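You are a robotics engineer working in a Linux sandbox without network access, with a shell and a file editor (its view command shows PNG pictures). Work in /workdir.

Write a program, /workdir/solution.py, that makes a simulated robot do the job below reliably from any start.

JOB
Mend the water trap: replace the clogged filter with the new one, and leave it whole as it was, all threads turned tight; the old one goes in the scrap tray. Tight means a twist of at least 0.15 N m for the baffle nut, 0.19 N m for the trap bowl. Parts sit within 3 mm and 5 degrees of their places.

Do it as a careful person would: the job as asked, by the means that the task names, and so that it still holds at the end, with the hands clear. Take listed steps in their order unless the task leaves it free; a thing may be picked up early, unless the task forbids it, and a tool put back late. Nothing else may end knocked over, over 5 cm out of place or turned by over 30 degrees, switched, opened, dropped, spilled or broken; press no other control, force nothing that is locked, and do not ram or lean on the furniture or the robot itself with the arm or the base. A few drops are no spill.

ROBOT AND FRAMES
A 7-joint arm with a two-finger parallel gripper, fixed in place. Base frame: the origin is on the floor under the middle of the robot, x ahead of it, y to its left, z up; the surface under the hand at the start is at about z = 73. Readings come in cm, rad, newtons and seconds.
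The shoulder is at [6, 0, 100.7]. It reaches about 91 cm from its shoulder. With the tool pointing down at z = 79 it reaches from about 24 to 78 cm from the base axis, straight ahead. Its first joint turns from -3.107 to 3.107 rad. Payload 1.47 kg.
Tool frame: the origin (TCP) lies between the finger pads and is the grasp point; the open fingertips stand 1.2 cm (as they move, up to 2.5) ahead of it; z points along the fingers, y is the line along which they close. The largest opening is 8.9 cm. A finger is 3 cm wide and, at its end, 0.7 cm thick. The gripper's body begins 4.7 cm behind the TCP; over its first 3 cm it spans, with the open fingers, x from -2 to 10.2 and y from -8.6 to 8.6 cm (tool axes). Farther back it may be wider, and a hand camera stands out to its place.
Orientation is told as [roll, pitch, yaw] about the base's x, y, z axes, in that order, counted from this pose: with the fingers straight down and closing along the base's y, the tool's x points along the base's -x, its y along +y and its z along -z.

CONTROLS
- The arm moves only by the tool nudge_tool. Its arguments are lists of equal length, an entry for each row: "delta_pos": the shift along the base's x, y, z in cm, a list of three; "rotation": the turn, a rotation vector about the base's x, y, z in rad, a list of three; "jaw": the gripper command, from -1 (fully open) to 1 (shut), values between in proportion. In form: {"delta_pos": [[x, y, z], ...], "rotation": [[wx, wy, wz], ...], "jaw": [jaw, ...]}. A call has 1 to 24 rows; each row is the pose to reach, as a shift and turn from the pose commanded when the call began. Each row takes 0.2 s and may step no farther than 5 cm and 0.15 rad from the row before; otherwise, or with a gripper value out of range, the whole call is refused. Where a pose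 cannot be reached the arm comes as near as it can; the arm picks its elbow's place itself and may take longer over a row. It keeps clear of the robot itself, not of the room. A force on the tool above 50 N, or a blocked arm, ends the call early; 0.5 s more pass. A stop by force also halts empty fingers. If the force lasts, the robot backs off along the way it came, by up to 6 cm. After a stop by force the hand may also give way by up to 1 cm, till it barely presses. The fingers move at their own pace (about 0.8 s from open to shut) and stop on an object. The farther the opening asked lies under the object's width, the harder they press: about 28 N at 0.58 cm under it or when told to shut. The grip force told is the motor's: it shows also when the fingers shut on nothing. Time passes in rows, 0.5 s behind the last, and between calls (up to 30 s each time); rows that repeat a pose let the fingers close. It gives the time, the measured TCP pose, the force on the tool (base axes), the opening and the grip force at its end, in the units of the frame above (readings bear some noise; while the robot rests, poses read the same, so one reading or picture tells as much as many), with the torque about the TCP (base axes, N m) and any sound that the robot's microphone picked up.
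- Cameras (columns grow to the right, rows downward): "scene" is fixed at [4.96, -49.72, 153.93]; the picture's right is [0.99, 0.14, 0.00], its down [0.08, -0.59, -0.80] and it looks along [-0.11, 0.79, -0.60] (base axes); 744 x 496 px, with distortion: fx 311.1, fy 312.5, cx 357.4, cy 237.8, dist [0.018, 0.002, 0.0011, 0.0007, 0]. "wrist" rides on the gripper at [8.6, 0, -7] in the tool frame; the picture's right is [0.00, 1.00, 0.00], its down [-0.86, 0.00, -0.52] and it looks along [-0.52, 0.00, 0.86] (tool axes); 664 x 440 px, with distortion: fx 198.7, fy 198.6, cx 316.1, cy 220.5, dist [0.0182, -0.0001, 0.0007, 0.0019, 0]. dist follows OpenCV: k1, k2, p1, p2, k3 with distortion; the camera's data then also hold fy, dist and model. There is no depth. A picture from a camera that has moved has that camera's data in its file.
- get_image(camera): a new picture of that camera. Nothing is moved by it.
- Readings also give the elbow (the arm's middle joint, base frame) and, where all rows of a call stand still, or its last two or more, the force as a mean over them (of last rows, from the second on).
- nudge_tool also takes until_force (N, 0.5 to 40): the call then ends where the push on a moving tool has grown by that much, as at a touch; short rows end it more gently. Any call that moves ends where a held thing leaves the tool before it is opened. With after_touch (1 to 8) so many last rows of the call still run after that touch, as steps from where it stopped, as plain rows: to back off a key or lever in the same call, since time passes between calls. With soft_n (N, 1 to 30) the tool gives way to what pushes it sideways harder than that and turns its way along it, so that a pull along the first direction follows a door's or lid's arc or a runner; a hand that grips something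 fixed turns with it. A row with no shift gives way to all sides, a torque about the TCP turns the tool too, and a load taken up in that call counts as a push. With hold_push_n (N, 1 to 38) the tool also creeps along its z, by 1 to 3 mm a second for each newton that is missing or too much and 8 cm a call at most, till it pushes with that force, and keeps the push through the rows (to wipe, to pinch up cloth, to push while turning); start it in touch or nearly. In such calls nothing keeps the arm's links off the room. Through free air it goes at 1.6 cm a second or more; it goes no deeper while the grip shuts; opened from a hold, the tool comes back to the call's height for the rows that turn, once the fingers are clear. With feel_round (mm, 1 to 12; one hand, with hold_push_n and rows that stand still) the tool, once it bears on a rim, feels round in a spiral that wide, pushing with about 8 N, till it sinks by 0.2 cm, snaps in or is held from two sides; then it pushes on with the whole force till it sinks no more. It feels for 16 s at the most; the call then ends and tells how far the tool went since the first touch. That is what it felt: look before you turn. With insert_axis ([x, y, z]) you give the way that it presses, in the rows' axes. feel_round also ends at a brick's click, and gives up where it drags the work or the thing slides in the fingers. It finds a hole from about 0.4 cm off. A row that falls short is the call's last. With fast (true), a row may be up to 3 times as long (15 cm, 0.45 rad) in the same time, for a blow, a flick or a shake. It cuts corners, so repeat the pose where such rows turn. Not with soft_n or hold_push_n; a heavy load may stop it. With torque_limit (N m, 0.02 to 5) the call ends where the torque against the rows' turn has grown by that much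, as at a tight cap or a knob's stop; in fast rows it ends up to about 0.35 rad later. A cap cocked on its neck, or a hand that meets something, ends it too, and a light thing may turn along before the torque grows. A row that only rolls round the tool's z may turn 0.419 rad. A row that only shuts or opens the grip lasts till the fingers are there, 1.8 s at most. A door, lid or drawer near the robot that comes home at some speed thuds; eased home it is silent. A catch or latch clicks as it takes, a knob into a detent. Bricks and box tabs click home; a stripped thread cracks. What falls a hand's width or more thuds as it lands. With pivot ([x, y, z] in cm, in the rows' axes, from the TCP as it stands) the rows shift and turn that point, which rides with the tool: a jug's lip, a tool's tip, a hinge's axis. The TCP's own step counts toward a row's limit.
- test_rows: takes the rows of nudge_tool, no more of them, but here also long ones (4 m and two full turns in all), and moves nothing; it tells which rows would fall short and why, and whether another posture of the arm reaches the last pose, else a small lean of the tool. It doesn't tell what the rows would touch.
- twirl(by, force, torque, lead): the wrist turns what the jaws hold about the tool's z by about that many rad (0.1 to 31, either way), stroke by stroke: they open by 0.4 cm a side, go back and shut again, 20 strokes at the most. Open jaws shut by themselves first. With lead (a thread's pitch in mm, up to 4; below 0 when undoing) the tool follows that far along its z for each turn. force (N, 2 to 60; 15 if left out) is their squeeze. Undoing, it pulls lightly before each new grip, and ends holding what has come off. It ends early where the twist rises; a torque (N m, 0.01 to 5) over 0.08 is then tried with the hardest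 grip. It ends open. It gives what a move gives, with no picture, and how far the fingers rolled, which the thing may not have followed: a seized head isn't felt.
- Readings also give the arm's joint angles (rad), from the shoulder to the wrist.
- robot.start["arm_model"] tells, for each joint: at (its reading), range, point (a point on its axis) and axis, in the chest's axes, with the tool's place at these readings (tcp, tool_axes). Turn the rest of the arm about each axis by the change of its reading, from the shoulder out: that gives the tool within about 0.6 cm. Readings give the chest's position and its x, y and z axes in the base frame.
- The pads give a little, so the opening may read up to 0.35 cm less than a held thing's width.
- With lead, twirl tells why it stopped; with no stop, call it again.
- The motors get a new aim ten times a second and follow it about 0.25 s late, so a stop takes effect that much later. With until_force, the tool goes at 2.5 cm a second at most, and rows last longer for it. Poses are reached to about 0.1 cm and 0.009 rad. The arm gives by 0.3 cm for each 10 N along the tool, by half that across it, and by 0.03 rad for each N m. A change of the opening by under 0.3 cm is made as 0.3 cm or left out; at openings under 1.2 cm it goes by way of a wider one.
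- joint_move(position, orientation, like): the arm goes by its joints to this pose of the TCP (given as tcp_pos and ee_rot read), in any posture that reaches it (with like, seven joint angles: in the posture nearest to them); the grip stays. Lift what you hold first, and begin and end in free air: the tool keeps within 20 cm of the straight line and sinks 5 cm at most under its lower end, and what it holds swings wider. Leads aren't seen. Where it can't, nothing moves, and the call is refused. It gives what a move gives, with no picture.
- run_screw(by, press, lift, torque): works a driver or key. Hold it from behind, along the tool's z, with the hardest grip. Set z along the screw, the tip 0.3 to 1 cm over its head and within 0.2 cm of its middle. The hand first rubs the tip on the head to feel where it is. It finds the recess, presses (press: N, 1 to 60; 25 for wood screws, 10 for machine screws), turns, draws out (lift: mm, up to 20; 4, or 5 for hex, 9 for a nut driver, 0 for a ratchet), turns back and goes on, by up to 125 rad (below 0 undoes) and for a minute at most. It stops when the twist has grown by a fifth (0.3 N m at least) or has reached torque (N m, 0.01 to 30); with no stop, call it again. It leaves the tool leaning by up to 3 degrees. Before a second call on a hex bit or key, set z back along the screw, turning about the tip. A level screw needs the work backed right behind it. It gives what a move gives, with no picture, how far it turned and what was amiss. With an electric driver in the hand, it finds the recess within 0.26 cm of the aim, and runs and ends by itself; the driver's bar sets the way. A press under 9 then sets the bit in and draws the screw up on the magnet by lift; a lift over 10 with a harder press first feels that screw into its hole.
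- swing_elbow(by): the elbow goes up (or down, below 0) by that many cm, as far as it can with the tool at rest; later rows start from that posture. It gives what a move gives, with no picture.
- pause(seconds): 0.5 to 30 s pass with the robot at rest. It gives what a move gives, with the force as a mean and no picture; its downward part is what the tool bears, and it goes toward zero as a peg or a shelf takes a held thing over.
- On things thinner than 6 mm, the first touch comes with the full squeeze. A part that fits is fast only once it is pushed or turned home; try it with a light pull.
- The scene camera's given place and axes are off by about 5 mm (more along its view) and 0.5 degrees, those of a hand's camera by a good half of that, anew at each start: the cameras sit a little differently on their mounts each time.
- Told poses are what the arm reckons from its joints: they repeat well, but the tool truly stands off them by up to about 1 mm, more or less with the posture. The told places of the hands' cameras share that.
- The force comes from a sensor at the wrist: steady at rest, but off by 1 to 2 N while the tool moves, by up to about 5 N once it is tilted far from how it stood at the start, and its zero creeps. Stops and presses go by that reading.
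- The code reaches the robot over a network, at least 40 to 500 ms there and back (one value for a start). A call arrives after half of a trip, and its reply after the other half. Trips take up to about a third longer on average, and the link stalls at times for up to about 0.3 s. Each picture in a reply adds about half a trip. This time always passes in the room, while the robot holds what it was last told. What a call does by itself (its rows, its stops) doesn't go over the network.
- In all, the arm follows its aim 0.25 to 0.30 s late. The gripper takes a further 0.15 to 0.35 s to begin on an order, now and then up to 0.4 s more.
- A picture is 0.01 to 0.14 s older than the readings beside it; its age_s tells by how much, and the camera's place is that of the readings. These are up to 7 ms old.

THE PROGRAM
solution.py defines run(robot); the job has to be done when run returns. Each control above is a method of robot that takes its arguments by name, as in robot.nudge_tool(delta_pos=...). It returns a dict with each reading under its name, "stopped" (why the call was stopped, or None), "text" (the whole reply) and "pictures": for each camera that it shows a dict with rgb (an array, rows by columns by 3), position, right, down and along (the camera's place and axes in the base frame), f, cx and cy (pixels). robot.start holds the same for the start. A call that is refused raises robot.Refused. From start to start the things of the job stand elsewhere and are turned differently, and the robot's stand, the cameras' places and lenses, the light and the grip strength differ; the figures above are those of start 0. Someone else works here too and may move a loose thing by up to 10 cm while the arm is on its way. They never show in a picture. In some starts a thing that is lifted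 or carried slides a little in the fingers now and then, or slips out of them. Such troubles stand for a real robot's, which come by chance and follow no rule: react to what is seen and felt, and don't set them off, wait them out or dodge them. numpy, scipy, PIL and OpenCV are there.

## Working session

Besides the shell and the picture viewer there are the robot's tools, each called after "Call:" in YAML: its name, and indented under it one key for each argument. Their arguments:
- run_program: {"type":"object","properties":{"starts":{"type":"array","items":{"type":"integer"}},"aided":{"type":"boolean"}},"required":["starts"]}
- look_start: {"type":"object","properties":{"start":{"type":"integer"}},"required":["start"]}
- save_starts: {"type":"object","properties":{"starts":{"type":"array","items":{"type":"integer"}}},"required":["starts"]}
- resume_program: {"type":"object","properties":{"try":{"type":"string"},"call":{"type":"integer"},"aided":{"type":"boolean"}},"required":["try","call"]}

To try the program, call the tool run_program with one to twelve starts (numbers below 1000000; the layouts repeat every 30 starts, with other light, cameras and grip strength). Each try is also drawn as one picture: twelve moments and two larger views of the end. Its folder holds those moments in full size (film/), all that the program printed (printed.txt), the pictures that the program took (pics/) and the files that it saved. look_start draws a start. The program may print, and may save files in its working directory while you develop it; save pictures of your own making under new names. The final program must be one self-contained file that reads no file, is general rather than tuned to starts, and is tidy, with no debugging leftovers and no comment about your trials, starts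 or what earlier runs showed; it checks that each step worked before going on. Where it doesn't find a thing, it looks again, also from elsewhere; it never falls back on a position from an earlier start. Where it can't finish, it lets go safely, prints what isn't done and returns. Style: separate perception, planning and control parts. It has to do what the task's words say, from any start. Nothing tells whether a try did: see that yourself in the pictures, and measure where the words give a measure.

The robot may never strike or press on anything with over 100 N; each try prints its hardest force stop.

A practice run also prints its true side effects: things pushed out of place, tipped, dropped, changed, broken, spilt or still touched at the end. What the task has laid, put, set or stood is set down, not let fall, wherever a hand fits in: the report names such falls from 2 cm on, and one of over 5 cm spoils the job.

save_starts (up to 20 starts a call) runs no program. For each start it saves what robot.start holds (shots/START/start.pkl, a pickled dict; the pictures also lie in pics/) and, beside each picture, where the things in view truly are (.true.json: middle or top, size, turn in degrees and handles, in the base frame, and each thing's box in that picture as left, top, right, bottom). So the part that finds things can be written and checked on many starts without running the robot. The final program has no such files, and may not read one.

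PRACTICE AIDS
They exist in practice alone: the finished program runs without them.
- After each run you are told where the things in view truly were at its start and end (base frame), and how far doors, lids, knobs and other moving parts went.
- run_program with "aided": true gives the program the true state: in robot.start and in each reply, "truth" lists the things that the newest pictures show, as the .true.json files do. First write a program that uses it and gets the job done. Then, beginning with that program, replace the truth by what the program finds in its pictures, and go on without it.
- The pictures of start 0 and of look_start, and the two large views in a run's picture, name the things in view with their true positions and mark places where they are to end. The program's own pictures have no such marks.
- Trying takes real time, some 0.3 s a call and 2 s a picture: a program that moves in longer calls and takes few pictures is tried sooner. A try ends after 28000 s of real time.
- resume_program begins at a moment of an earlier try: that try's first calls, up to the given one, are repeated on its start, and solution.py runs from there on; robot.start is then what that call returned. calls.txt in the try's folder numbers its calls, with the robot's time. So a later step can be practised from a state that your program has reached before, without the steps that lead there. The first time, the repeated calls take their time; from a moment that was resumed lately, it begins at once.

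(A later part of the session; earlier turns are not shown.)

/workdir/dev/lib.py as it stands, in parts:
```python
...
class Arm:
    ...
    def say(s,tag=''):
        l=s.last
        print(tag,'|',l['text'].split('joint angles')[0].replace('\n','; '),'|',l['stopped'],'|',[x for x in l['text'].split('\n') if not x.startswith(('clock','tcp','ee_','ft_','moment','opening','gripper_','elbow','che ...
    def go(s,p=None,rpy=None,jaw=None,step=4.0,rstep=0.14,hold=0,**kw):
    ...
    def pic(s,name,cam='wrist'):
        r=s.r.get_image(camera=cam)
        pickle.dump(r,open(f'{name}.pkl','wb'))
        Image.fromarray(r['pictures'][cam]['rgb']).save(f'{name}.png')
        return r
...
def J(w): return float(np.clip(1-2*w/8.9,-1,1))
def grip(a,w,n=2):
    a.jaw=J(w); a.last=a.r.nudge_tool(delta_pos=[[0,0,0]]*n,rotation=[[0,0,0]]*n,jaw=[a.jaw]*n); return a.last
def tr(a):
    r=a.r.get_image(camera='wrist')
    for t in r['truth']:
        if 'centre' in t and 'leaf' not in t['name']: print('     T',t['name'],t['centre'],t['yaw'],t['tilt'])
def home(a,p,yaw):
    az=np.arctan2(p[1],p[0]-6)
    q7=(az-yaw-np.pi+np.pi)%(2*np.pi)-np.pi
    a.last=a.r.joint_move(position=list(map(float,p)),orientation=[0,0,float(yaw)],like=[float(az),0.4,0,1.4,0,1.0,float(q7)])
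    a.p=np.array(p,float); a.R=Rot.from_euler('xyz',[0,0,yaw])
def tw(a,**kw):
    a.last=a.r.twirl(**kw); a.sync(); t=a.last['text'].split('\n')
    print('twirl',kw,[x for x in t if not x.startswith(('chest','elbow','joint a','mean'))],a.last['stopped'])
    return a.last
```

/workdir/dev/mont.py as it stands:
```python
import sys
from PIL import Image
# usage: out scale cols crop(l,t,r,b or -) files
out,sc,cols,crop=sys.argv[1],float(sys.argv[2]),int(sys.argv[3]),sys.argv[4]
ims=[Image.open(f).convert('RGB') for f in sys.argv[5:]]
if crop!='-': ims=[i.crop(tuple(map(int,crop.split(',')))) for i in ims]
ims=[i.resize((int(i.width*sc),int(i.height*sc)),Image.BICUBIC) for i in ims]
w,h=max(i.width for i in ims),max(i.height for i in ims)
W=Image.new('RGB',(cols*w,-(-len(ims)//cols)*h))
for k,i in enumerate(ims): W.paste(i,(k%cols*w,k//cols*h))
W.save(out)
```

Call:
resume_program:
  try: "runs/006_start27"
  call: 69
  aided: true

```text
start 27: the program ran to its end; ended at 492 s after 98 calls; force stops 0; side effects: none; picture: runs/007_start27/film.png
truly, at the start (base frame, cm): new filter middle [54.5, 18.1, 74.7], turned -36.0 degrees; baffle nut middle [64.0, 15.0, 83.3], turned -90.0 degrees; trap bowl middle [64.0, 15.0, 82.8], turned -90.0 degrees; bowl guard middle [64.0, 15.0, 81.0], turned -90.0 degrees; clogged filter middle [64.0, 15.0, 80.9], turned -90.0 degrees; scrap tray top [46.7, 10.6, 73.4], turned 88.0 degrees; scrap tray middle [46.7, 10.6, 74.1], turned 88.0 degrees; water trap leaflet middle [77.9, -15.7, 86.3], turned -80.0 degrees
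truly, at the end (base frame, cm): new filter middle [54.5, 18.1, 74.7], turned -36.0 degrees; baffle nut middle [49.7, 29.1, 73.7], turned 177.0 degrees; trap bowl middle [64.0, 39.1, 77.8], turned -82.0 degrees; bowl guard middle [58.0, 27.7, 76.6], turned -90.0 degrees; clogged filter middle [46.7, 10.6, 75.1], turned -90.0 degrees; scrap tray top [46.7, 10.6, 73.4], turned 88.0 degrees; scrap tray middle [46.7, 10.6, 74.1], turned 88.0 degrees; water trap leaflet middle [77.9, -15.7, 86.3], turned -80.0 degrees
-0.56]; moment: [0.01, -0.04, 0.0]; opening: 2.6; gripper_force: 16.7;  | None | ['mean force: [-0.1, 0.04, -0.56]', 'joint angles: [-0.037, 0.602, 0.354, 1.639, -0.244, 0.944, -1.175]', "joints allow a turn about the tool's z of: [4.887, -2.269]"]
lift | clock: 471.5; tcp_pos: [63.98, 14.98, 83.65]; ee_rot: [-0.002, 0.0, -1.564]; ft_force: [0.0, 0.2, -0.7]; mean force: [-0.07, 0.07, -0.66]; moment: [-0.04, -0.03, 0.0]; opening: 2.6; gripper_force: 16.7;  | None | ['mean force: [-0.07, 0.07, -0.66]', 'joint angles: [-0.037, 0.599, 0.354, 1.637, -0.243, 0.951, -1.175]', "joints allow a turn about the tool's z of: [4.887, -2.269]"]
lift | clock: 472.7; tcp_pos: [63.98, 14.96, 84.0]; ee_rot: [0.0, 0.0, -1.564]; ft_force: [-0.5, -0.1, -0.7]; mean force: [-0.36, -0.05, -0.5]; moment: [0.01, -0.08, 0.01]; opening: 2.6; gripper_force: 16.6;  | None | ['mean force: [-0.36, -0.05, -0.5]', 'joint angles: [-0.038, 0.593, 0.356, 1.634, -0.239, 0.958, -1.176]', "joints allow a turn about the tool's z of: [4.887, -2.269]"]
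 | clock: 474.5; tcp_pos: [63.97, 14.98, 89.01]; ee_rot: [-0.002, 0.002, -1.564]; ft_force: [-0.2, 0.0, -0.6]; moment: [0.0, -0.06, 0.01]; opening: 2.6; gripper_force: 16.7;  | None | ['joint angles: [-0.045, 0.529, 0.374, 1.583, -0.209, 1.07, -1.196]', "joints allow a turn about the tool's z of: [4.538, -2.269]"]
     T new filter [54.5, 18.1, 74.7] -36.0 0
     T baffle nut [49.7, 29.1, 73.7] 177.0 0
     T trap bowl [64.0, 39.1, 77.8] -82.0 0
     T bowl guard [58.0, 27.7, 76.6] -90.0 0
     T clogged filter [63.9, 15.0, 87.1] -90.0 0
     T scrap tray [46.7, 10.6, 74.1] 88.0 0
tray | clock: 482.1; tcp_pos: [46.75, 10.58, 77.08]; ee_rot: [0.0, 0.0, -1.566]; ft_force: [-0.4, 0.3, 0.6]; moment: [-0.01, -0.04, 0.01]; opening: 2.6; gripper_force: 16.7;  | stopped in row 12: the force on the tool changed by as much as was asked; the commanded pose now lies on the row's line, as far along as the tool got | ['joint angles: [-0.134, 0.232, 0.372, 2.428, -0.175, 0.503, -1.196]', "joints allow a turn about the tool's z of: [4.538, -2.443]", "stopped in row 12: the force on the tool changed by as much as was asked; the commanded pose now lies on the row's line, as far along as the tool got"]
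     T new filter [54.5, 18.1, 74.7] -36.0 0
     T baffle nut [49.7, 29.1, 73.7] 177.0 0
     T trap bowl [64.0, 39.1, 77.8] -82.0 0
     T bowl guard [58.0, 27.7, 76.6] -90.0 0
     T clogged filter [46.7, 10.6, 75.1] -90.0 0
     T scrap tray [46.7, 10.6, 74.1] 88.0 0
```

```bash
cd /workdir; R=runs/007_start27; grep -E "^twirl|T baffle|^[0-9]|^nut|^set" $R/printed.txt | sed "s/'//g; s/{by[^}]*}//" | cut -c1-250;  python3 dev/mont.py pics/m2.png 1.5 5 190,80,450,370 $R/n[4-7].png $R/f[0-3].png $R/s[01].png
```

```text
8.9 8.84 [52.03, -1.95, 74.22] [-0.4, 0.1, 0.9]
7 6.97 [52.0, -2.03, 74.83] [-0.5, 0.0, 0.6]
5.6 5.56 [52.02, -1.97, 75.16] [-0.2, 0.0, 0.7]
4.8 4.76 [52.04, -2.04, 75.28] [-0.5, 0.2, 0.7]
3.5 3.43 [51.95, -1.96, 75.41] [-0.3, 0.2, 0.3]
2.6 2.55 [51.96, -2.03, 75.47] [-0.3, 0.1, 0.5]
0 0.0 [52.02, -1.98, 75.38] [-0.4, -0.1, 0.6]
nut | clock: 252.7; tcp_pos: [64.01, 14.91, 85.48]; ee_rot: [0.002, 0.002, -1.997]; ft_force: [1.6, 0.1, 0.0]; mean force: [-0.01, 0.15, 0.22]; moment: [-0.06, 0.02, -0.04]; opening: 2.44; gripper_force: 27.9;  | None | [mean force: [-0.01, 0.15, 0.2
twirl  [clock: 278.5, tcp_pos: [64.05, 15.02, 85.58], ee_rot: [0.0, -0.002, -0.946], ft_force: [-0.4, 0.0, -0.2], moment: [0.0, -0.08, 0.01], opening: 3.72, gripper_force: 0.1, fingers rolled: -4.189, strokes: 3] None
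     T baffle nut [64.0, 15.0, 83.4] 149.0 0
twirl  [clock: 304.5, tcp_pos: [64.08, 15.0, 85.66], ee_rot: [-0.005, -0.003, -0.952], ft_force: [-0.5, 0.0, -0.1], moment: [-0.02, -0.08, 0.01], opening: 3.87, gripper_force: 0.2, fingers rolled: -4.189, strokes: 3] None
     T baffle nut [64.0, 15.0, 83.5] 29.0 0
twirl  [clock: 330.6, tcp_pos: [64.02, 15.05, 85.76], ee_rot: [-0.004, -0.005, -0.946], ft_force: [-0.5, 0.1, 0.1], moment: [-0.02, -0.1, 0.01], opening: 3.85, gripper_force: 0.0, fingers rolled: -4.189, strokes: 3] None
     T baffle nut [64.0, 15.0, 83.5] -90.0 0
twirl  [clock: 357.3, tcp_pos: [64.06, 14.99, 85.84], ee_rot: [0.002, -0.005, -0.943], ft_force: [-0.5, -0.1, 0.2], moment: [0.01, -0.08, 0.01], opening: 3.72, gripper_force: 0.0, fingers rolled: -4.189, strokes: 3] None
     T baffle nut [64.0, 15.0, 83.6] 149.0 0
twirl  [clock: 383.8, tcp_pos: [64.08, 14.99, 85.9], ee_rot: [-0.002, 0.0, -0.95], ft_force: [-0.4, 0.1, 0.0], moment: [-0.02, -0.06, 0.01], opening: 3.87, gripper_force: 0.1, fingers rolled: -4.189, strokes: 3] None
     T baffle nut [64.0, 15.0, 83.7] 29.0 0
twirl  [clock: 410.2, tcp_pos: [64.08, 15.0, 85.92], ee_rot: [-0.007, -0.002, -0.947], ft_force: [-0.3, -0.1, 0.0], moment: [0.0, -0.06, 0.02], opening: 3.85, gripper_force: 0.1, fingers rolled: -4.189, strokes: 3] None
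     T baffle nut [64.0, 15.0, 83.7] -90.0 0
twirl  [clock: 436.7, tcp_pos: [64.04, 15.03, 85.96], ee_rot: [0.0, 0.0, -0.951], ft_force: [-0.4, -0.1, 0.0], moment: [0.01, -0.09, 0.01], opening: 3.72, gripper_force: 0.1, fingers rolled: -4.189, strokes: 3] None
     T baffle nut [64.0, 15.0, 83.8] 149.0 0
twirl  [clock: 447.5, tcp_pos: [64.02, 15.02, 86.49], ee_rot: [0.0, -0.002, 0.27], ft_force: [-0.3, -0.1, -0.2], moment: [0.01, -0.06, 0.01], opening: 2.55, gripper_force: 27.6, fingers rolled: -2.269, strokes: 2, stopped: it has come off its thread 
     T baffle nut [63.9, 15.0, 84.3] -81.0 0
     T baffle nut [63.9, 15.0, 86.3] -81.0 0
set | clock: 458.3; tcp_pos: [50.0, 29.02, 76.5]; ee_rot: [0.007, -0.004, -1.564]; ft_force: [-0.3, 0.1, 0.1]; moment: [0.0, -0.07, 0.01]; opening: 2.55; gripper_force: 27.5;  | stopped in row 10: the force on the tool changed by as much as was asked
     T baffle nut [49.7, 29.1, 73.7] 177.0 0
     T baffle nut [49.7, 29.1, 73.7] 177.0 0
     T baffle nut [49.7, 29.1, 73.7] 177.0 0
```

View /workdir/pics/m2.png

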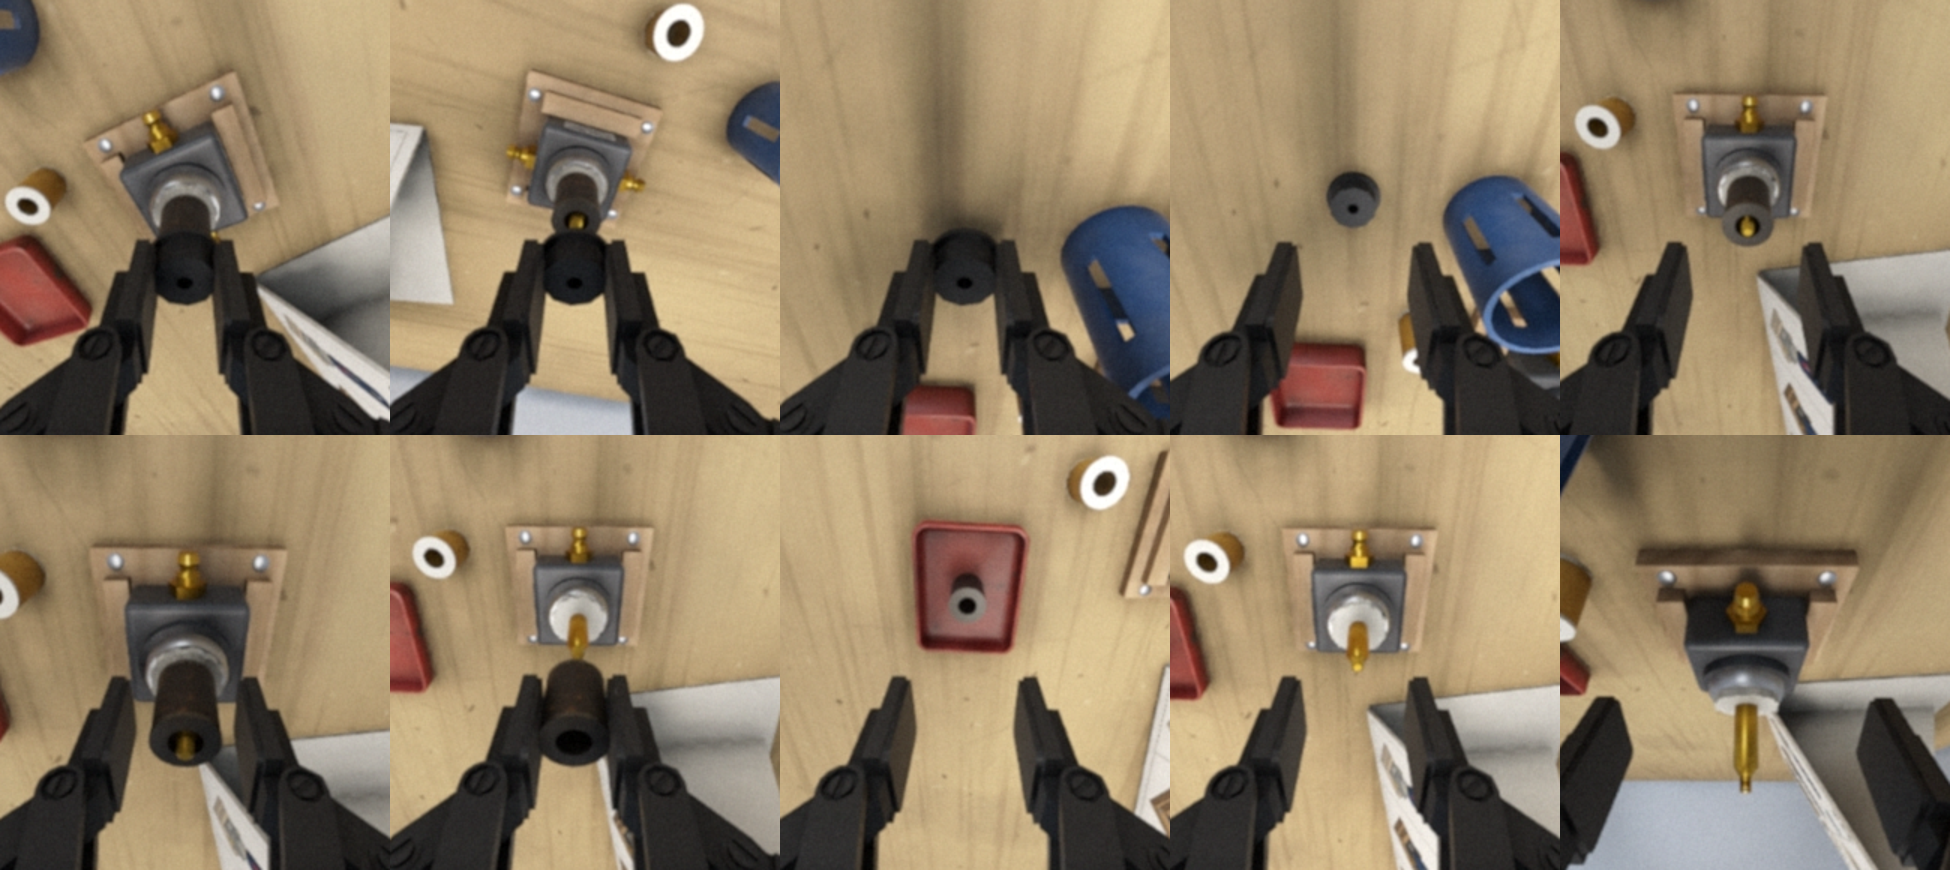

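```bash
cd /workdir; tail -2 runs/007_start27/calls.txt; cat > dev/e5.py <<'E'
def down(a,z,step=0.15,f=3,tag=''):
    a.go([a.p[0],a.p[1],z],step=step,until_force=f); a.say(tag)
def run(robot):
    a=Arm(robot); a.jaw=J(5)
    c=np.array([64,15.]); Y=[0,0,-1.57]
    a.go([54.5,18.1,90],[0,0,-3.0],jaw=J(4.5)); a.go([54.5,18.1,77.3]); grip(a,2.3); a.say('new')
    a.go([54.5,18.1,89]); a.go([c[0],c[1],89],Y); a.go([c[0],c[1],88]); a.pic('i0'); tr(a)
    down(a,82.5,0.25,tag='filter in'); a.pic('i1')
    grip(a,4.2); a.go(a.p+[0,0,8]); tr(a); a.pic('i2')
    a.go([49.7,29.1,90],[0,0,0.0]); a.go([49.7,29.1,75.95]); grip(a,0); a.say('nut'); a.go([49.7,29.1,88]); tr(a)
    a.go([c[0],c[1],88],[0,0,0.05]); a.go([c[0],c[1],87]); a.pic('j0')
    down(a,85,0.1,tag='nut on'); tr(a); a.pic('j1')
    for k in range(8):
        r=tw(a,by=6.283,force=20,lead=1.0,torque=0.22); tr(a)
        if r['stopped']: break
        a.go([c[0],c[1],a.p[2]],[0,0,0.05],jaw=J(4.0))
    a.go([c[0],c[1],85.5],[0,0,0.05],jaw=J(4.0)); grip(a,0)
    for k in range(5):
        a.go(rpy=Rot.from_euler('z',-0.03)*a.R,hold=2); a.say('twist')
    tr(a)
    grip(a,4.2); a.go(a.p+[0,0,8])
E
cat dev/lib.py dev/e5.py > solution.py
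```

```text
166 491.9 s nudge_tool
167 492.0 s get_image
```

Call:
resume_program:
  try: "runs/007_start27"
  call: 167
  aided: true

```text
start 27: the program ran to its end; ended at 711 s after 49 calls; force stops 0; side effects: none; picture: runs/008_start27/film.png
truly, at the start (base frame, cm): new filter middle [54.5, 18.1, 74.7], turned -36.0 degrees; baffle nut middle [64.0, 15.0, 83.3], turned -90.0 degrees; trap bowl middle [64.0, 15.0, 82.8], turned -90.0 degrees; bowl guard middle [64.0, 15.0, 81.0], turned -90.0 degrees; clogged filter middle [64.0, 15.0, 80.9], turned -90.0 degrees; scrap tray top [46.7, 10.6, 73.4], turned 88.0 degrees; scrap tray middle [46.7, 10.6, 74.1], turned 88.0 degrees; water trap leaflet middle [77.9, -15.7, 86.3], turned -80.0 degrees
truly, at the end (base frame, cm): new filter middle [64.0, 15.1, 80.9], turned 46.0 degrees; baffle nut middle [64.0, 15.0, 83.3], turned -178.0 degrees; trap bowl middle [64.0, 39.1, 77.8], turned -82.0 degrees; bowl guard middle [58.0, 27.7, 76.6], turned -90.0 degrees; clogged filter middle [46.7, 10.6, 75.1], turned -90.0 degrees; scrap tray top [46.7, 10.6, 73.4], turned 88.0 degrees; scrap tray middle [46.7, 10.6, 74.1], turned 88.0 degrees; water trap leaflet middle [77.9, -15.7, 86.3], turned -80.0 degrees
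the wrist rose to the torque asked for
     T new filter [64.0, 15.1, 80.9] 46.0 0
     T baffle nut [64.0, 15.0, 83.3] -178.0 0
     T trap bowl [64.0, 39.1, 77.8] -82.0 0
     T bowl guard [58.0, 27.7, 76.6] -90.0 0
     T clogged filter [46.7, 10.6, 75.1] -90.0 0
     T scrap tray [46.7, 10.6, 74.1] 88.0 0
twist | clock: 703.2; tcp_pos: [63.94, 15.01, 85.56]; ee_rot: [0.002, 0.0, 0.028]; ft_force: [-1.4, 0.3, 2.5]; mean force: [-1.28, -0.1, 1.94]; moment: [-0.13, -0.09, 0.09]; opening: 2.6; gripper_force: 28.0;  | None | ['mean force: [-1.28, -0.1, 1.94]', 'joint angles: [0.84, 0.684, -0.754, 1.604, 0.518, 1.065, 3.054]', "joints allow a turn about the tool's z of: [0.175, -6.283]"]
twist | clock: 704.4; tcp_pos: [63.93, 15.02, 85.56]; ee_rot: [0.002, 0.0, -0.003]; ft_force: [-1.1, 0.0, 2.3]; mean force: [-0.94, 0.03, 2.3]; moment: [0.09, -0.11, 0.13]; opening: 2.6; gripper_force: 28.0;  | None | ['mean force: [-0.94, 0.03, 2.3]', 'joint angles: [0.885, 0.714, -0.82, 1.6, 0.574, 1.084, 3.054]', "joints allow a turn about the tool's z of: [0.175, -6.283]"]
twist | clock: 705.5; tcp_pos: [63.93, 15.02, 85.55]; ee_rot: [0.002, 0.002, -0.03]; ft_force: [-0.7, 0.4, 2.6]; mean force: [-0.73, 0.18, 2.66]; moment: [0.01, -0.06, 0.22]; opening: 2.6; gripper_force: 27.1;  | None | ['mean force: [-0.73, 0.18, 2.66]', 'joint angles: [0.923, 0.745, -0.883, 1.595, 0.628, 1.107, 3.049]', "joints allow a turn about the tool's z of: [0.175, -6.283]"]
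twist | clock: 706.7; tcp_pos: [63.94, 15.02, 85.55]; ee_rot: [0.003, 0.002, -0.061]; ft_force: [0.0, 0.3, 0.4]; mean force: [-0.49, 0.78, 1.55]; moment: [0.12, -0.08, 0.1]; opening: 2.55; gripper_force: 27.8;  | None | ['mean force: [-0.49, 0.78, 1.55]', 'joint angles: [0.963, 0.784, -0.951, 1.59, 0.691, 1.134, 3.049]', "joints allow a turn about the tool's z of: [0.0, -6.283]"]
twist | clock: 707.9; tcp_pos: [63.96, 15.02, 85.55]; ee_rot: [0.005, 0.002, -0.094]; ft_force: [0.0, 0.7, 0.0]; mean force: [-0.64, 0.88, 0.87]; moment: [-0.04, -0.08, 0.2]; opening: 2.55; gripper_force: 27.3;  | None | ['mean force: [-0.64, 0.88, 0.87]', 'joint angles: [0.997, 0.82, -1.011, 1.585, 0.747, 1.162, 3.053]', "joints allow a turn about the tool's z of: [0.0, -6.283]"]
     T new filter [64.0, 15.1, 80.9] 46.0 0
     T baffle nut [64.0, 15.0, 83.3] -178.0 0
     T trap bowl [64.0, 39.1, 77.8] -82.0 0
     T bowl guard [58.0, 27.7, 76.6] -90.0 0
     T clogged filter [46.7, 10.6, 75.1] -90.0 0
     T scrap tray [46.7, 10.6, 74.1] 88.0 0
```

```bash
cd /workdir; R=runs/008_start27; grep -E "^twirl|T baffle|^new|^nut|^filter" $R/printed.txt | sed "s/'//g; s/{by[^}]*}//" | cut -c1-330;  python3 dev/mont.py pics/m2.png 1.5 5 190,80,450,370 $R/i[0-2].png $R/j[0-1].png; tail -3 $R/calls.txt
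```

```text
new | clock: 498.3; tcp_pos: [54.51, 18.09, 77.27]; ee_rot: [0.0, 0.002, -3.002]; ft_force: [-0.1, 0.1, 0.0]; mean force: [-0.18, 0.12, 0.11]; moment: [-0.01, -0.03, 0.01]; opening: 2.6; gripper_force: 16.2;  | None | [mean force: [-0.18, 0.12, 0.11], joint angles: [0.201, 0.456, 0.159, 2.053, -0.119, 0.639, 0.3], "joints allow 
     T baffle nut [49.7, 29.1, 73.7] 177.0 0
filter in | clock: 508.3; tcp_pos: [64.01, 15.0, 83.45]; ee_rot: [0.0, 0.002, -1.574]; ft_force: [-0.1, -0.1, 0.7]; moment: [0.02, -0.05, 0.01]; opening: 2.6; gripper_force: 16.3;  | stopped in row 21: the force on the tool changed by as much as was asked; the commanded pose now lies on the rows line, as far along as the tool go
     T baffle nut [49.7, 29.1, 73.7] 177.0 0
nut | clock: 518.7; tcp_pos: [49.69, 29.05, 76.08]; ee_rot: [-0.003, -0.002, -0.002]; ft_force: [-0.1, 0.2, 0.2]; mean force: [-0.15, 0.12, 0.14]; moment: [-0.02, -0.05, 0.01]; opening: 2.6; gripper_force: 28.1;  | None | [mean force: [-0.15, 0.12, 0.14], joint angles: [0.058, 0.578, 0.555, 2.002, -0.476, 0.689, -2.225], "joints
     T baffle nut [49.7, 29.0, 85.8] 177.0 0
nut on | clock: 525.6; tcp_pos: [63.99, 15.01, 86.18]; ee_rot: [-0.002, -0.002, 0.047]; ft_force: [-0.3, 0.6, 0.4]; moment: [-0.02, -0.07, 0.04]; opening: 2.55; gripper_force: 28.2;  | stopped in row 11: the force on the tool changed by as much as was asked; the commanded pose now lies on the rows line, as far along as the tool 
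     T baffle nut [64.0, 15.0, 83.8] 177.0 0
twirl  [clock: 545.5, tcp_pos: [64.06, 15.02, 86.05], ee_rot: [0.003, -0.003, -3.101], ft_force: [-0.3, 0.2, 0.1], moment: [-0.03, -0.07, 0.0], opening: 3.87, gripper_force: 0.1, fingers rolled: 6.283, strokes: 3] None
     T baffle nut [64.0, 15.0, 83.7] 175.0 0
twirl  [clock: 587.6, tcp_pos: [64.06, 15.04, 86.0], ee_rot: [0.007, -0.007, -3.093], ft_force: [-0.3, 0.2, -0.3], moment: [-0.03, -0.06, 0.01], opening: 3.87, gripper_force: 0.1, fingers rolled: 6.283, strokes: 4] None
     T baffle nut [64.0, 15.0, 83.6] 175.0 0
twirl  [clock: 630.6, tcp_pos: [64.11, 15.02, 85.93], ee_rot: [0.01, 0.0, -3.089], ft_force: [-0.3, 0.3, -0.3], moment: [-0.05, -0.06, 0.01], opening: 3.87, gripper_force: 0.1, fingers rolled: 6.283, strokes: 4] None
     T baffle nut [64.0, 15.0, 83.5] 174.0 0
twirl  [clock: 655.8, tcp_pos: [64.1, 15.02, 85.91], ee_rot: [0.005, 0.004, -3.1], ft_force: [-0.3, 0.0, -0.3], moment: [0.0, -0.07, 0.01], opening: 3.85, gripper_force: 0.1, fingers rolled: 6.283, strokes: 3] None
     T baffle nut [64.0, 15.0, 83.4] 173.0 0
twirl  [clock: 698.0, tcp_pos: [64.07, 14.97, 85.7], ee_rot: [0.004, 0.005, 1.225], ft_force: [-0.3, 0.2, -0.2], moment: [-0.02, -0.05, 0.01], opening: 3.85, gripper_force: 0.0, fingers rolled: 5.236, strokes: 4, stopped: the twist at the wrist rose to the torque asked for] the twist at the wrist rose to the torque asked for
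     T baffle nut [64.0, 15.0, 83.3] -178.0 0
     T baffle nut [64.0, 15.0, 83.3] -178.0 0
214 707.9 s get_image
215 709.5 s nudge_tool
216 710.7 s nudge_tool
```

View /workdir/pics/m2.png

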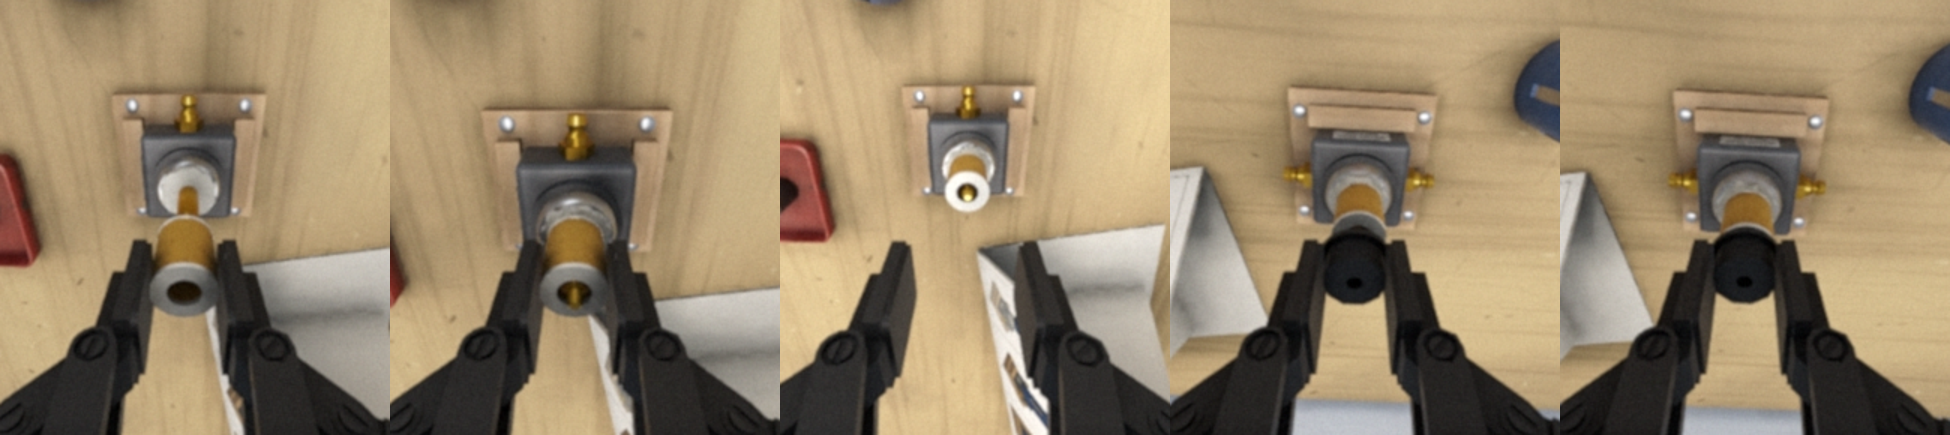

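```bash
cd /workdir; python3 - <<'E'
import pickle,glob,numpy as np
from scipy.spatial.transform import Rotation as Rot
np.set_printoptions(precision=3,suppress=True,linewidth=200)
R0=np.diag([-1.,1,-1])
for f in sorted(glob.glob('runs/00[457]*/*.pkl'))[:18]:
    d=pickle.load(open(f,'rb')); w=d['pictures']['wrist']; R=Rot.from_euler('xyz',d['ee_rot']).as_matrix()@R0
    print(f,R.T@(w['position']-d['tcp_pos']),R.T@w['along'],R.T@w['right'],d['ee_rot'])
print(d.keys())
E
cat > dev/e6.py <<'E'
def down(a,z,step=0.15,f=3,tag=''):
    a.go([a.p[0],a.p[1],z],step=step,until_force=f); a.say(tag)
def short(a,tag):
    l=a.last; print(tag,l['clock'],l['tcp_pos'],l['ee_rot'][2],'F',l.get('mean force',l['ft_force']),'M',l['moment'],l['opening'],l['gripper_force'],l['stopped'],[k for k in l if 'sound' in k or 'hear' in k])
def run(robot):
    a=Arm(robot); a.jaw=J(4.2)
    c=np.array([64,15.]); Y=[0,0,-1.57]
    a.go([55,15,100]); home(a,[55,15,100],-1.57); a.say()
    a.go([64,15,90]); a.go([64,15,85.6]); grip(a,0); short(a,'grip')
    for k in range(10):
        a.go(rpy=Rot.from_euler('z',0.015)*a.R,hold=2); short(a,'undo')
    a.go(rpy=Rot.from_euler('z',0.9)*a.R,hold=2); short(a,'undo'); tr(a)
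    a.go(rpy=Rot.from_euler('z',-1.5)*a.R,rstep=0.1,torque_limit=0.08); short(a,'lim')
    for k in range(14):
        a.go(rpy=Rot.from_euler('z',-0.02)*a.R,hold=2); short(a,'do')
    tr(a)
    grip(a,4.2); a.go([64,15,92],Y)
    a.go([64,39.1,90],jaw=J(7)); a.go([64,39.1,78.8]); grip(a,0); short(a,'bowl')
    a.go([64,39.1,93]); a.go([64,15,93],[0,0,-0.1]); a.pic('k0'); a.go([64,15,87]); a.pic('k1'); down(a,83.5,0.15,tag='on'); tr(a)
    for k in range(12):
        a.go(a.p+[0,0,-0.08],Rot.from_euler('z',-2.09)*a.R,rstep=0.14,torque_limit=0.1); short(a,'stroke')
        if a.last['stopped']: break
        grip(a,6.0); a.go(rpy=[0,0,-0.1]); grip(a,0)
    tr(a)
    for k in range(14):
        a.go(rpy=Rot.from_euler('z',-0.02)*a.R,hold=2); short(a,'do')
        if abs(a.last['moment'][2])>0.4: break
    tr(a)
    grip(a,7); a.go([64,15,95],Y); a.go([58,27.7,95],jaw=J(7.5)); a.go([58,27.7,79.3]); grip(a,0); short(a,'guard')
    a.go([58,27.7,95]); a.go([64,15,95]); a.pic('k2'); down(a,87,0.4,5); down(a,82,0.25,5); tr(a)
    for k in range(12):
        a.go(a.p+[0,0,-0.3],hold=2); short(a,'push')
        if a.last['ft_force'][2]>30: break
    tr(a); a.pic('k3')
    a.go(a.p+[0,0,0.8]); grip(a,8); a.go([64,15,95]); tr(a)
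E
cat dev/lib.py dev/e6.py > solution.py
```

```text
Traceback (most recent call last):
  File "<stdin>", line 6, in <module>
KeyError: 'ee_rot'
```

Call:
resume_program:
  try: "runs/008_start27"
  call: 216
  aided: true

```text
start 27: the program ran to its end; ended at 936 s after 122 calls; force stops 0; side effects: none; picture: runs/009_start27/film.png
truly, at the start (base frame, cm): new filter middle [54.5, 18.1, 74.7], turned -36.0 degrees; baffle nut middle [64.0, 15.0, 83.3], turned -90.0 degrees; trap bowl middle [64.0, 15.0, 82.8], turned -90.0 degrees; bowl guard middle [64.0, 15.0, 81.0], turned -90.0 degrees; clogged filter middle [64.0, 15.0, 80.9], turned -90.0 degrees; scrap tray top [46.7, 10.6, 73.4], turned 88.0 degrees; scrap tray middle [46.7, 10.6, 74.1], turned 88.0 degrees; water trap leaflet middle [77.9, -15.7, 86.3], turned -80.0 degrees
truly, at the end (base frame, cm): new filter middle [64.0, 15.1, 80.9], turned 46.0 degrees; baffle nut middle [64.0, 15.0, 83.3], turned -177.0 degrees; trap bowl middle [64.0, 15.0, 82.8], turned 9.0 degrees; bowl guard middle [64.0, 15.0, 81.1], turned -89.0 degrees; clogged filter middle [46.7, 10.6, 75.1], turned -90.0 degrees; scrap tray top [46.7, 10.6, 73.4], turned 88.0 degrees; scrap tray middle [46.7, 10.6, 74.1], turned 88.0 degrees; water trap leaflet middle [77.9, -15.7, 86.3], turned -80.0 degrees
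 [0.0, 0.002, -1.569]; ft_force: [0.1, 0.4, 0.4]; moment: [0.01, -0.09, 0.02]; opening: 5.59; gripper_force: 28.1;  | stopped in row 15: the force on the tool changed by as much as was asked; the commanded pose now lies on the row's line, as far along as the tool got | ['joint angles: [0.284, 0.565, -0.038, 1.639, 0.028, 0.937, -1.337]', "joints allow a turn about the tool's z of: [4.887, -2.269]", "stopped in row 15: the force on the tool changed by as much as was asked; the commanded pose now lies on the row's line, as far along as the tool got"]
     T new filter [64.0, 15.1, 80.9] 46.0 0
     T baffle nut [64.0, 15.0, 83.3] -177.0 0
     T trap bowl [64.0, 15.0, 82.8] 9.0 0
     T bowl guard [63.9, 15.1, 81.2] -89.0 1
     T clogged filter [46.7, 10.6, 75.1] -90.0 0
     T scrap tray [46.7, 10.6, 74.1] 88.0 0
push 919.6 [64.08, 15.08, 83.97] -1.569 F [-0.95, 0.05, 4.25] M [0.08, -0.05, 0.01] 5.59 27.6 None []
push 920.8 [64.11, 15.04, 83.95] -1.569 F [-2.38, -0.58, 8.34] M [0.06, 0.1, 0.01] 5.59 27.7 None []
push 921.9 [64.12, 15.05, 83.94] -1.569 F [-3.56, -1.36, 11.6] M [0.02, 0.2, 0.02] 5.59 27.5 None []
push 923.1 [64.13, 15.04, 83.89] -1.569 F [-5.88, -2.02, 15.79] M [-0.01, 0.16, 0.01] 5.59 28.0 None []
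push 924.3 [64.16, 15.07, 83.85] -1.569 F [-8.07, -2.49, 19.94] M [-0.07, 0.24, 0.02] 5.59 28.3 None []
push 925.5 [64.18, 15.08, 83.68] -1.569 F [-7.84, -1.91, 21.16] M [-0.07, 0.27, 0.01] 5.59 27.4 None []
push 926.6 [64.13, 15.11, 83.06] -1.569 F [-6.06, -1.33, 17.37] M [-0.06, 0.11, 0.01] 5.59 27.8 None []
push 927.8 [64.15, 15.13, 83.0] -1.569 F [-8.06, -1.26, 20.54] M [-0.04, 0.2, 0.01] 5.59 28.1 None []
push 929.0 [64.15, 15.12, 82.86] -1.569 F [-9.68, -1.64, 22.82] M [-0.07, 0.26, 0.01] 5.59 28.0 None []
push 930.1 [64.16, 15.12, 82.85] -1.569 F [-12.97, -2.48, 28.2] M [-0.09, 0.32, 0.01] 5.59 27.8 None []
push 931.3 [64.16, 15.13, 82.84] -1.569 F [-15.94, -3.23, 32.96] M [-0.08, 0.34, 0.01] 5.59 28.2 None []
     T new filter [64.0, 15.1, 80.9] 46.0 0
     T baffle nut [64.0, 15.0, 83.3] -177.0 0
     T trap bowl [64.0, 15.0, 82.8] 9.0 0
     T bowl guard [64.1, 15.0, 81.1] -89.0 0
     T clogged filter [46.7, 10.6, 75.1] -90.0 0
     T scrap tray [46.7, 10.6, 74.1] 88.0 0
     T new filter [64.0, 15.1, 80.9] 46.0 0
     T baffle nut [64.0, 15.0, 83.3] -177.0 0
     T trap bowl [64.0, 15.0, 82.8] 9.0 0
     T bowl guard [64.0, 15.0, 81.1] -89.0 0
     T clogged filter [46.7, 10.6, 75.1] -90.0 0
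     T scrap tray [46.7, 10.6, 74.1] 88.0 0
```

```bash
cd /workdir; R=runs/009_start27; grep -E "^(undo|do|lim|grip|stroke|bowl|guard|on) |T baffle|T trap b" $R/printed.txt | sed "s/'//g; s/ None \[\]//" | cut -c1-170 | head -64; python3 - <<'E'
import pickle,glob
d=pickle.load(open('runs/009_start27/k3.pkl','rb')); print(d.keys(), d['text'])
E
```

```text
grip 722.1 [64.05, 15.02, 85.65] -1.571 F [1.2, 0.47, -0.33] M [-0.06, -0.31, 0.0] 2.6 27.4
undo 723.2 [64.05, 15.02, 85.65] -1.558 F [0.16, 0.46, 0.18] M [-0.03, 0.03, -0.17] 2.6 27.4
undo 724.4 [64.05, 15.02, 85.64] -1.546 F [-0.2, 0.25, 0.15] M [-0.06, 0.04, -0.19] 2.6 27.4
undo 725.6 [64.05, 15.02, 85.64] -1.533 F [-0.2, 0.16, 0.27] M [-0.06, 0.18, -0.11] 2.6 27.9
undo 726.8 [64.05, 15.02, 85.64] -1.515 F [-0.21, 0.19, 0.26] M [-0.05, 0.01, -0.18] 2.6 27.9
undo 727.9 [64.05, 15.02, 85.64] -1.501 F [-0.19, 0.15, 0.26] M [0.02, -0.25, -0.12] 2.6 28.0
undo 729.1 [64.05, 15.02, 85.63] -1.485 F [-0.3, 0.13, 0.17] M [-0.02, -0.01, -0.03] 2.6 28.0
undo 730.3 [64.05, 15.02, 85.63] -1.471 F [-0.22, 0.2, 0.25] M [0.0, -0.12, -0.11] 2.6 27.9
undo 731.5 [64.05, 15.02, 85.63] -1.454 F [-0.26, 0.39, 0.34] M [-0.1, 0.23, -0.03] 2.6 28.0
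undo 732.7 [64.06, 15.01, 85.63] -1.438 F [0.47, 0.76, -0.15] M [-0.08, 0.09, -0.03] 2.6 28.1
undo 733.9 [64.06, 15.01, 85.63] -1.421 F [-0.85, 0.45, 0.09] M [-0.08, 0.21, -0.01] 2.6 28.3
undo 736.2 [64.06, 15.02, 85.64] -0.522 F [-0.18, -0.2, -0.07] M [0.0, -0.05, 0.03] 2.6 27.9
     T baffle nut [64.0, 15.0, 83.4] -120.0 0
     T trap bowl [64.0, 39.1, 77.8] -82.0 0
lim 739.0 [64.06, 15.02, 85.63] -1.433 F [-0.5, 0.4, -0.1] M [0.0, -0.32, -0.09] 2.6 27.9 stopped in row 11: the torque grew by the amount asked; the commanded pose is no
do 740.1 [64.06, 15.02, 85.62] -1.447 F [-0.16, 0.13, 0.34] M [0.03, -0.35, 0.05] 2.6 28.1
do 741.3 [64.06, 15.02, 85.62] -1.463 F [-0.18, 0.14, 0.39] M [-0.03, -0.26, 0.11] 2.6 27.8
do 742.5 [64.06, 15.02, 85.62] -1.483 F [-0.25, 0.03, 0.38] M [-0.03, -0.23, 0.2] 2.6 28.1
do 743.6 [64.06, 15.02, 85.62] -1.505 F [-0.26, 0.0, 0.3] M [0.04, -0.12, 0.18] 2.6 27.4
do 744.8 [64.06, 15.03, 85.61] -1.522 F [-0.13, 0.11, 0.36] M [-0.09, 0.14, 0.19] 2.6 28.2
do 746.0 [64.06, 15.03, 85.61] -1.541 F [-0.1, 0.07, 0.29] M [-0.01, -0.33, 0.14] 2.6 28.3
do 747.2 [64.06, 15.04, 85.61] -1.564 F [-0.04, 0.37, 0.14] M [-0.06, 0.01, 0.21] 2.6 27.5
do 748.3 [64.06, 15.03, 85.61] -1.583 F [-0.2, 0.15, 0.13] M [-0.03, -0.15, 0.13] 2.6 27.7
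do 749.5 [64.06, 15.04, 85.6] -1.605 F [-0.17, 0.38, 0.21] M [-0.01, -0.23, 0.14] 2.6 28.0
do 750.7 [64.06, 15.04, 85.6] -1.622 F [-0.13, 0.18, 0.21] M [-0.01, -0.1, 0.23] 2.55 28.2
do 751.9 [64.06, 15.05, 85.6] -1.646 F [0.0, 0.33, 0.08] M [-0.03, 0.11, 0.15] 2.55 27.5
do 753.0 [64.06, 15.04, 85.6] -1.663 F [-0.17, 0.22, 0.12] M [-0.03, 0.0, 0.16] 2.55 27.7
do 754.2 [64.06, 15.05, 85.6] -1.689 F [0.04, 0.36, 0.08] M [-0.02, -0.03, 0.13] 2.55 27.8
do 755.4 [64.06, 15.05, 85.6] -1.705 F [-0.15, 0.06, 0.13] M [-0.03, 0.18, 0.07] 2.55 27.7
     T baffle nut [64.0, 15.0, 83.3] -177.0 0
     T trap bowl [64.0, 39.1, 77.8] -82.0 0
bowl 764.9 [63.98, 39.06, 78.84] -1.567 F [-0.15, 0.23, 0.05] M [0.02, -0.03, 0.0] 4.76 27.4
on | clock: 775.0; tcp_pos: [64.08, 15.0, 84.56]; ee_rot: [0.002, -0.005, -0.101]; ft_force: [2.3, 1.4, -0.8]; moment: [-0.05, -0.06, -0.01]; opening: 4.76; gripper_force
     T baffle nut [64.0, 15.0, 83.3] -177.0 0
     T trap bowl [64.0, 15.0, 83.4] 3.0 0
stroke 781.4 [64.07, 14.99, 84.45] -2.183 F [2.9, 1.9, -0.7] M [-0.05, -0.01, 0.04] 4.76 27.7
stroke 793.8 [64.13, 15.06, 84.42] -2.183 F [3.5, 3.5, -0.1] M [-0.06, 0.07, 0.05] 4.73 27.7
stroke 805.4 [64.12, 15.07, 84.31] -2.18 F [4.4, 3.5, 0.1] M [-0.04, 0.03, 0.06] 4.73 27.9
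stroke 818.5 [64.12, 15.04, 84.19] -2.183 F [3.1, 0.8, -0.2] M [-0.02, 0.04, 0.05] 4.73 27.8
stroke 830.3 [64.12, 15.04, 84.16] -2.182 F [5.4, 1.9, 0.0] M [-0.03, 0.08, 0.05] 4.73 27.0
stroke 843.3 [64.1, 15.07, 84.09] -2.18 F [3.4, 3.0, -0.2] M [-0.06, 0.13, 0.05] 4.73 27.7
stroke 854.5 [64.11, 15.07, 84.02] -2.185 F [3.8, 2.6, 0.5] M [-0.08, 0.12, 0.06] 4.73 27.9
stroke 866.5 [64.12, 15.06, 83.91] -2.182 F [4.6, 3.5, 0.0] M [-0.04, 0.07, 0.05] 4.73 27.3
stroke 879.8 [64.11, 15.09, 83.83] -1.878 F [-1.4, 1.5, 0.1] M [-0.07, -0.07, -0.12] 4.68 27.3 stopped in row 15: the torque grew by the amount asked; the commanded pose 
     T baffle nut [64.0, 15.0, 83.3] -177.0 0
     T trap bowl [64.0, 15.0, 82.8] 24.0 0
do 881.0 [64.1, 15.09, 83.84] -1.892 F [-0.57, 0.79, -0.15] M [-0.05, -0.04, 0.15] 4.68 27.4
do 882.2 [64.11, 15.09, 83.84] -1.914 F [-0.23, 0.46, -0.13] M [-0.04, -0.05, 0.14] 4.68 27.4
do 883.4 [64.11, 15.09, 83.84] -1.927 F [-0.21, 0.2, -0.04] M [-0.05, -0.05, 0.17] 4.68 27.0
do 884.6 [64.11, 15.09, 83.84] -1.952 F [-0.26, 0.19, -0.07] M [-0.04, -0.05, 0.16] 4.68 27.7
do 885.7 [64.11, 15.09, 83.83] -1.972 F [-0.16, 0.21, 0.01] M [-0.04, -0.06, 0.21] 4.68 27.1
do 886.9 [64.11, 15.09, 83.83] -1.991 F [-0.19, 0.19, -0.13] M [-0.05, -0.05, 0.21] 4.68 26.8
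do 888.1 [64.11, 15.09, 83.83] -2.007 F [-0.31, 0.19, -0.17] M [-0.04, -0.08, 0.23] 4.68 27.3
do 889.3 [64.11, 15.09, 83.83] -2.026 F [-0.15, 0.08, -0.1] M [-0.03, -0.04, 0.23] 4.68 27.5
do 890.4 [64.11, 15.08, 83.83] -2.046 F [-0.08, -0.07, -0.2] M [-0.03, -0.05, 0.25] 4.68 27.1
do 891.6 [64.11, 15.08, 83.83] -2.065 F [-0.13, -0.14, -0.12] M [-0.06, -0.07, 0.27] 4.68 27.2
do 892.8 [64.12, 15.08, 83.83] -2.087 F [-0.08, -0.16, -0.15] M [-0.04, -0.03, 0.28] 4.68 27.4
do 893.9 [64.12, 15.08, 83.83] -2.105 F [-0.15, -0.26, -0.11] M [-0.03, -0.07, 0.32] 4.68 27.0
do 895.1 [64.12, 15.08, 83.83] -2.126 F [-0.3, -0.07, -0.11] M [-0.04, -0.04, 0.31] 4.68 27.3
do 896.3 [64.12, 15.08, 83.83] -2.143 F [-0.17, -0.03, -0.23] M [-0.04, -0.02, 0.34] 4.68 27.6
     T baffle nut [64.0, 15.0, 83.3] -177.0 0
     T trap bowl [64.0, 15.0, 82.8] 9.0 0
guard 906.5 [58.0, 27.71, 79.41] -1.569 F [-0.13, 0.04, -0.09] M [-0.03, -0.04, 0.02] 5.59 27.3
     T baffle nut [64.0, 15.0, 83.3] -177.0 0
dict_keys(['stopped', 'text', 'taken', 'truth', 'pictures']) taken
```

```bash
cd /workdir; tail -1 runs/009_start27/calls.txt; cat >> dev/lib.py <<'E'
def down(a,z,step=0.15,f=3,tag=''):
    a.go([a.p[0],a.p[1],z],step=step,until_force=f); short(a,tag)
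KNOWN=('clock','tcp','ee_','ft_','moment','opening','gripper_','elbow','chest','joint','mean f','stopped in')
def short(a,tag):
    l=a.last; print(tag,l['clock'],l['tcp_pos'],l['ee_rot'][2],'F',l.get('mean force',l['ft_force']),'M',l['moment'],l['opening'],l['gripper_force'],(l['stopped'] or '')[:60],[x for x in l['text'].split('\n') if not x.startswith(KNOWN)] or '')
E
cat > dev/e7.py <<'E'
def run(robot):
    a=Arm(robot); a.jaw=J(5.05)
    a.go([64,15,89]); a.go([64,15,87.4]); down(a,86,0.1,2,'touch')
    for k in range(12):
        a.go(a.p+[0,0,-0.3],hold=2); short(a,'push')
        if a.last['ft_force'][2]>36: break
    tr(a)
    a.go([64,15,87.4]); down(a,86,0.1,2,'touch')
    a.go([64,15,88]); grip(a,7); a.go([64,15,83.4]); grip(a,0); short(a,'grip')
    for k in range(10):
        a.go(a.p+[0,0,0.2],hold=2); short(a,'pull')
    tr(a)
    a.go([64,15,85]); down(a,83,0.1,2,'touch'); grip(a,7); a.go([64,15,89]); grip(a,5.05); a.go([64,15,87.6]); down(a,86,0.1,2,'touch')
    for k in range(16):
        a.go(a.p+[0,0,-0.2],hold=2); short(a,'push')
        if a.last['ft_force'][2]>36: break
    a.go([64,15,87.4]); down(a,86,0.1,2,'touch'); tr(a)
    a.go([64,15,92])
E
cat dev/lib.py dev/e7.py > solution.py
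```

```text
338 936.0 s get_image
```

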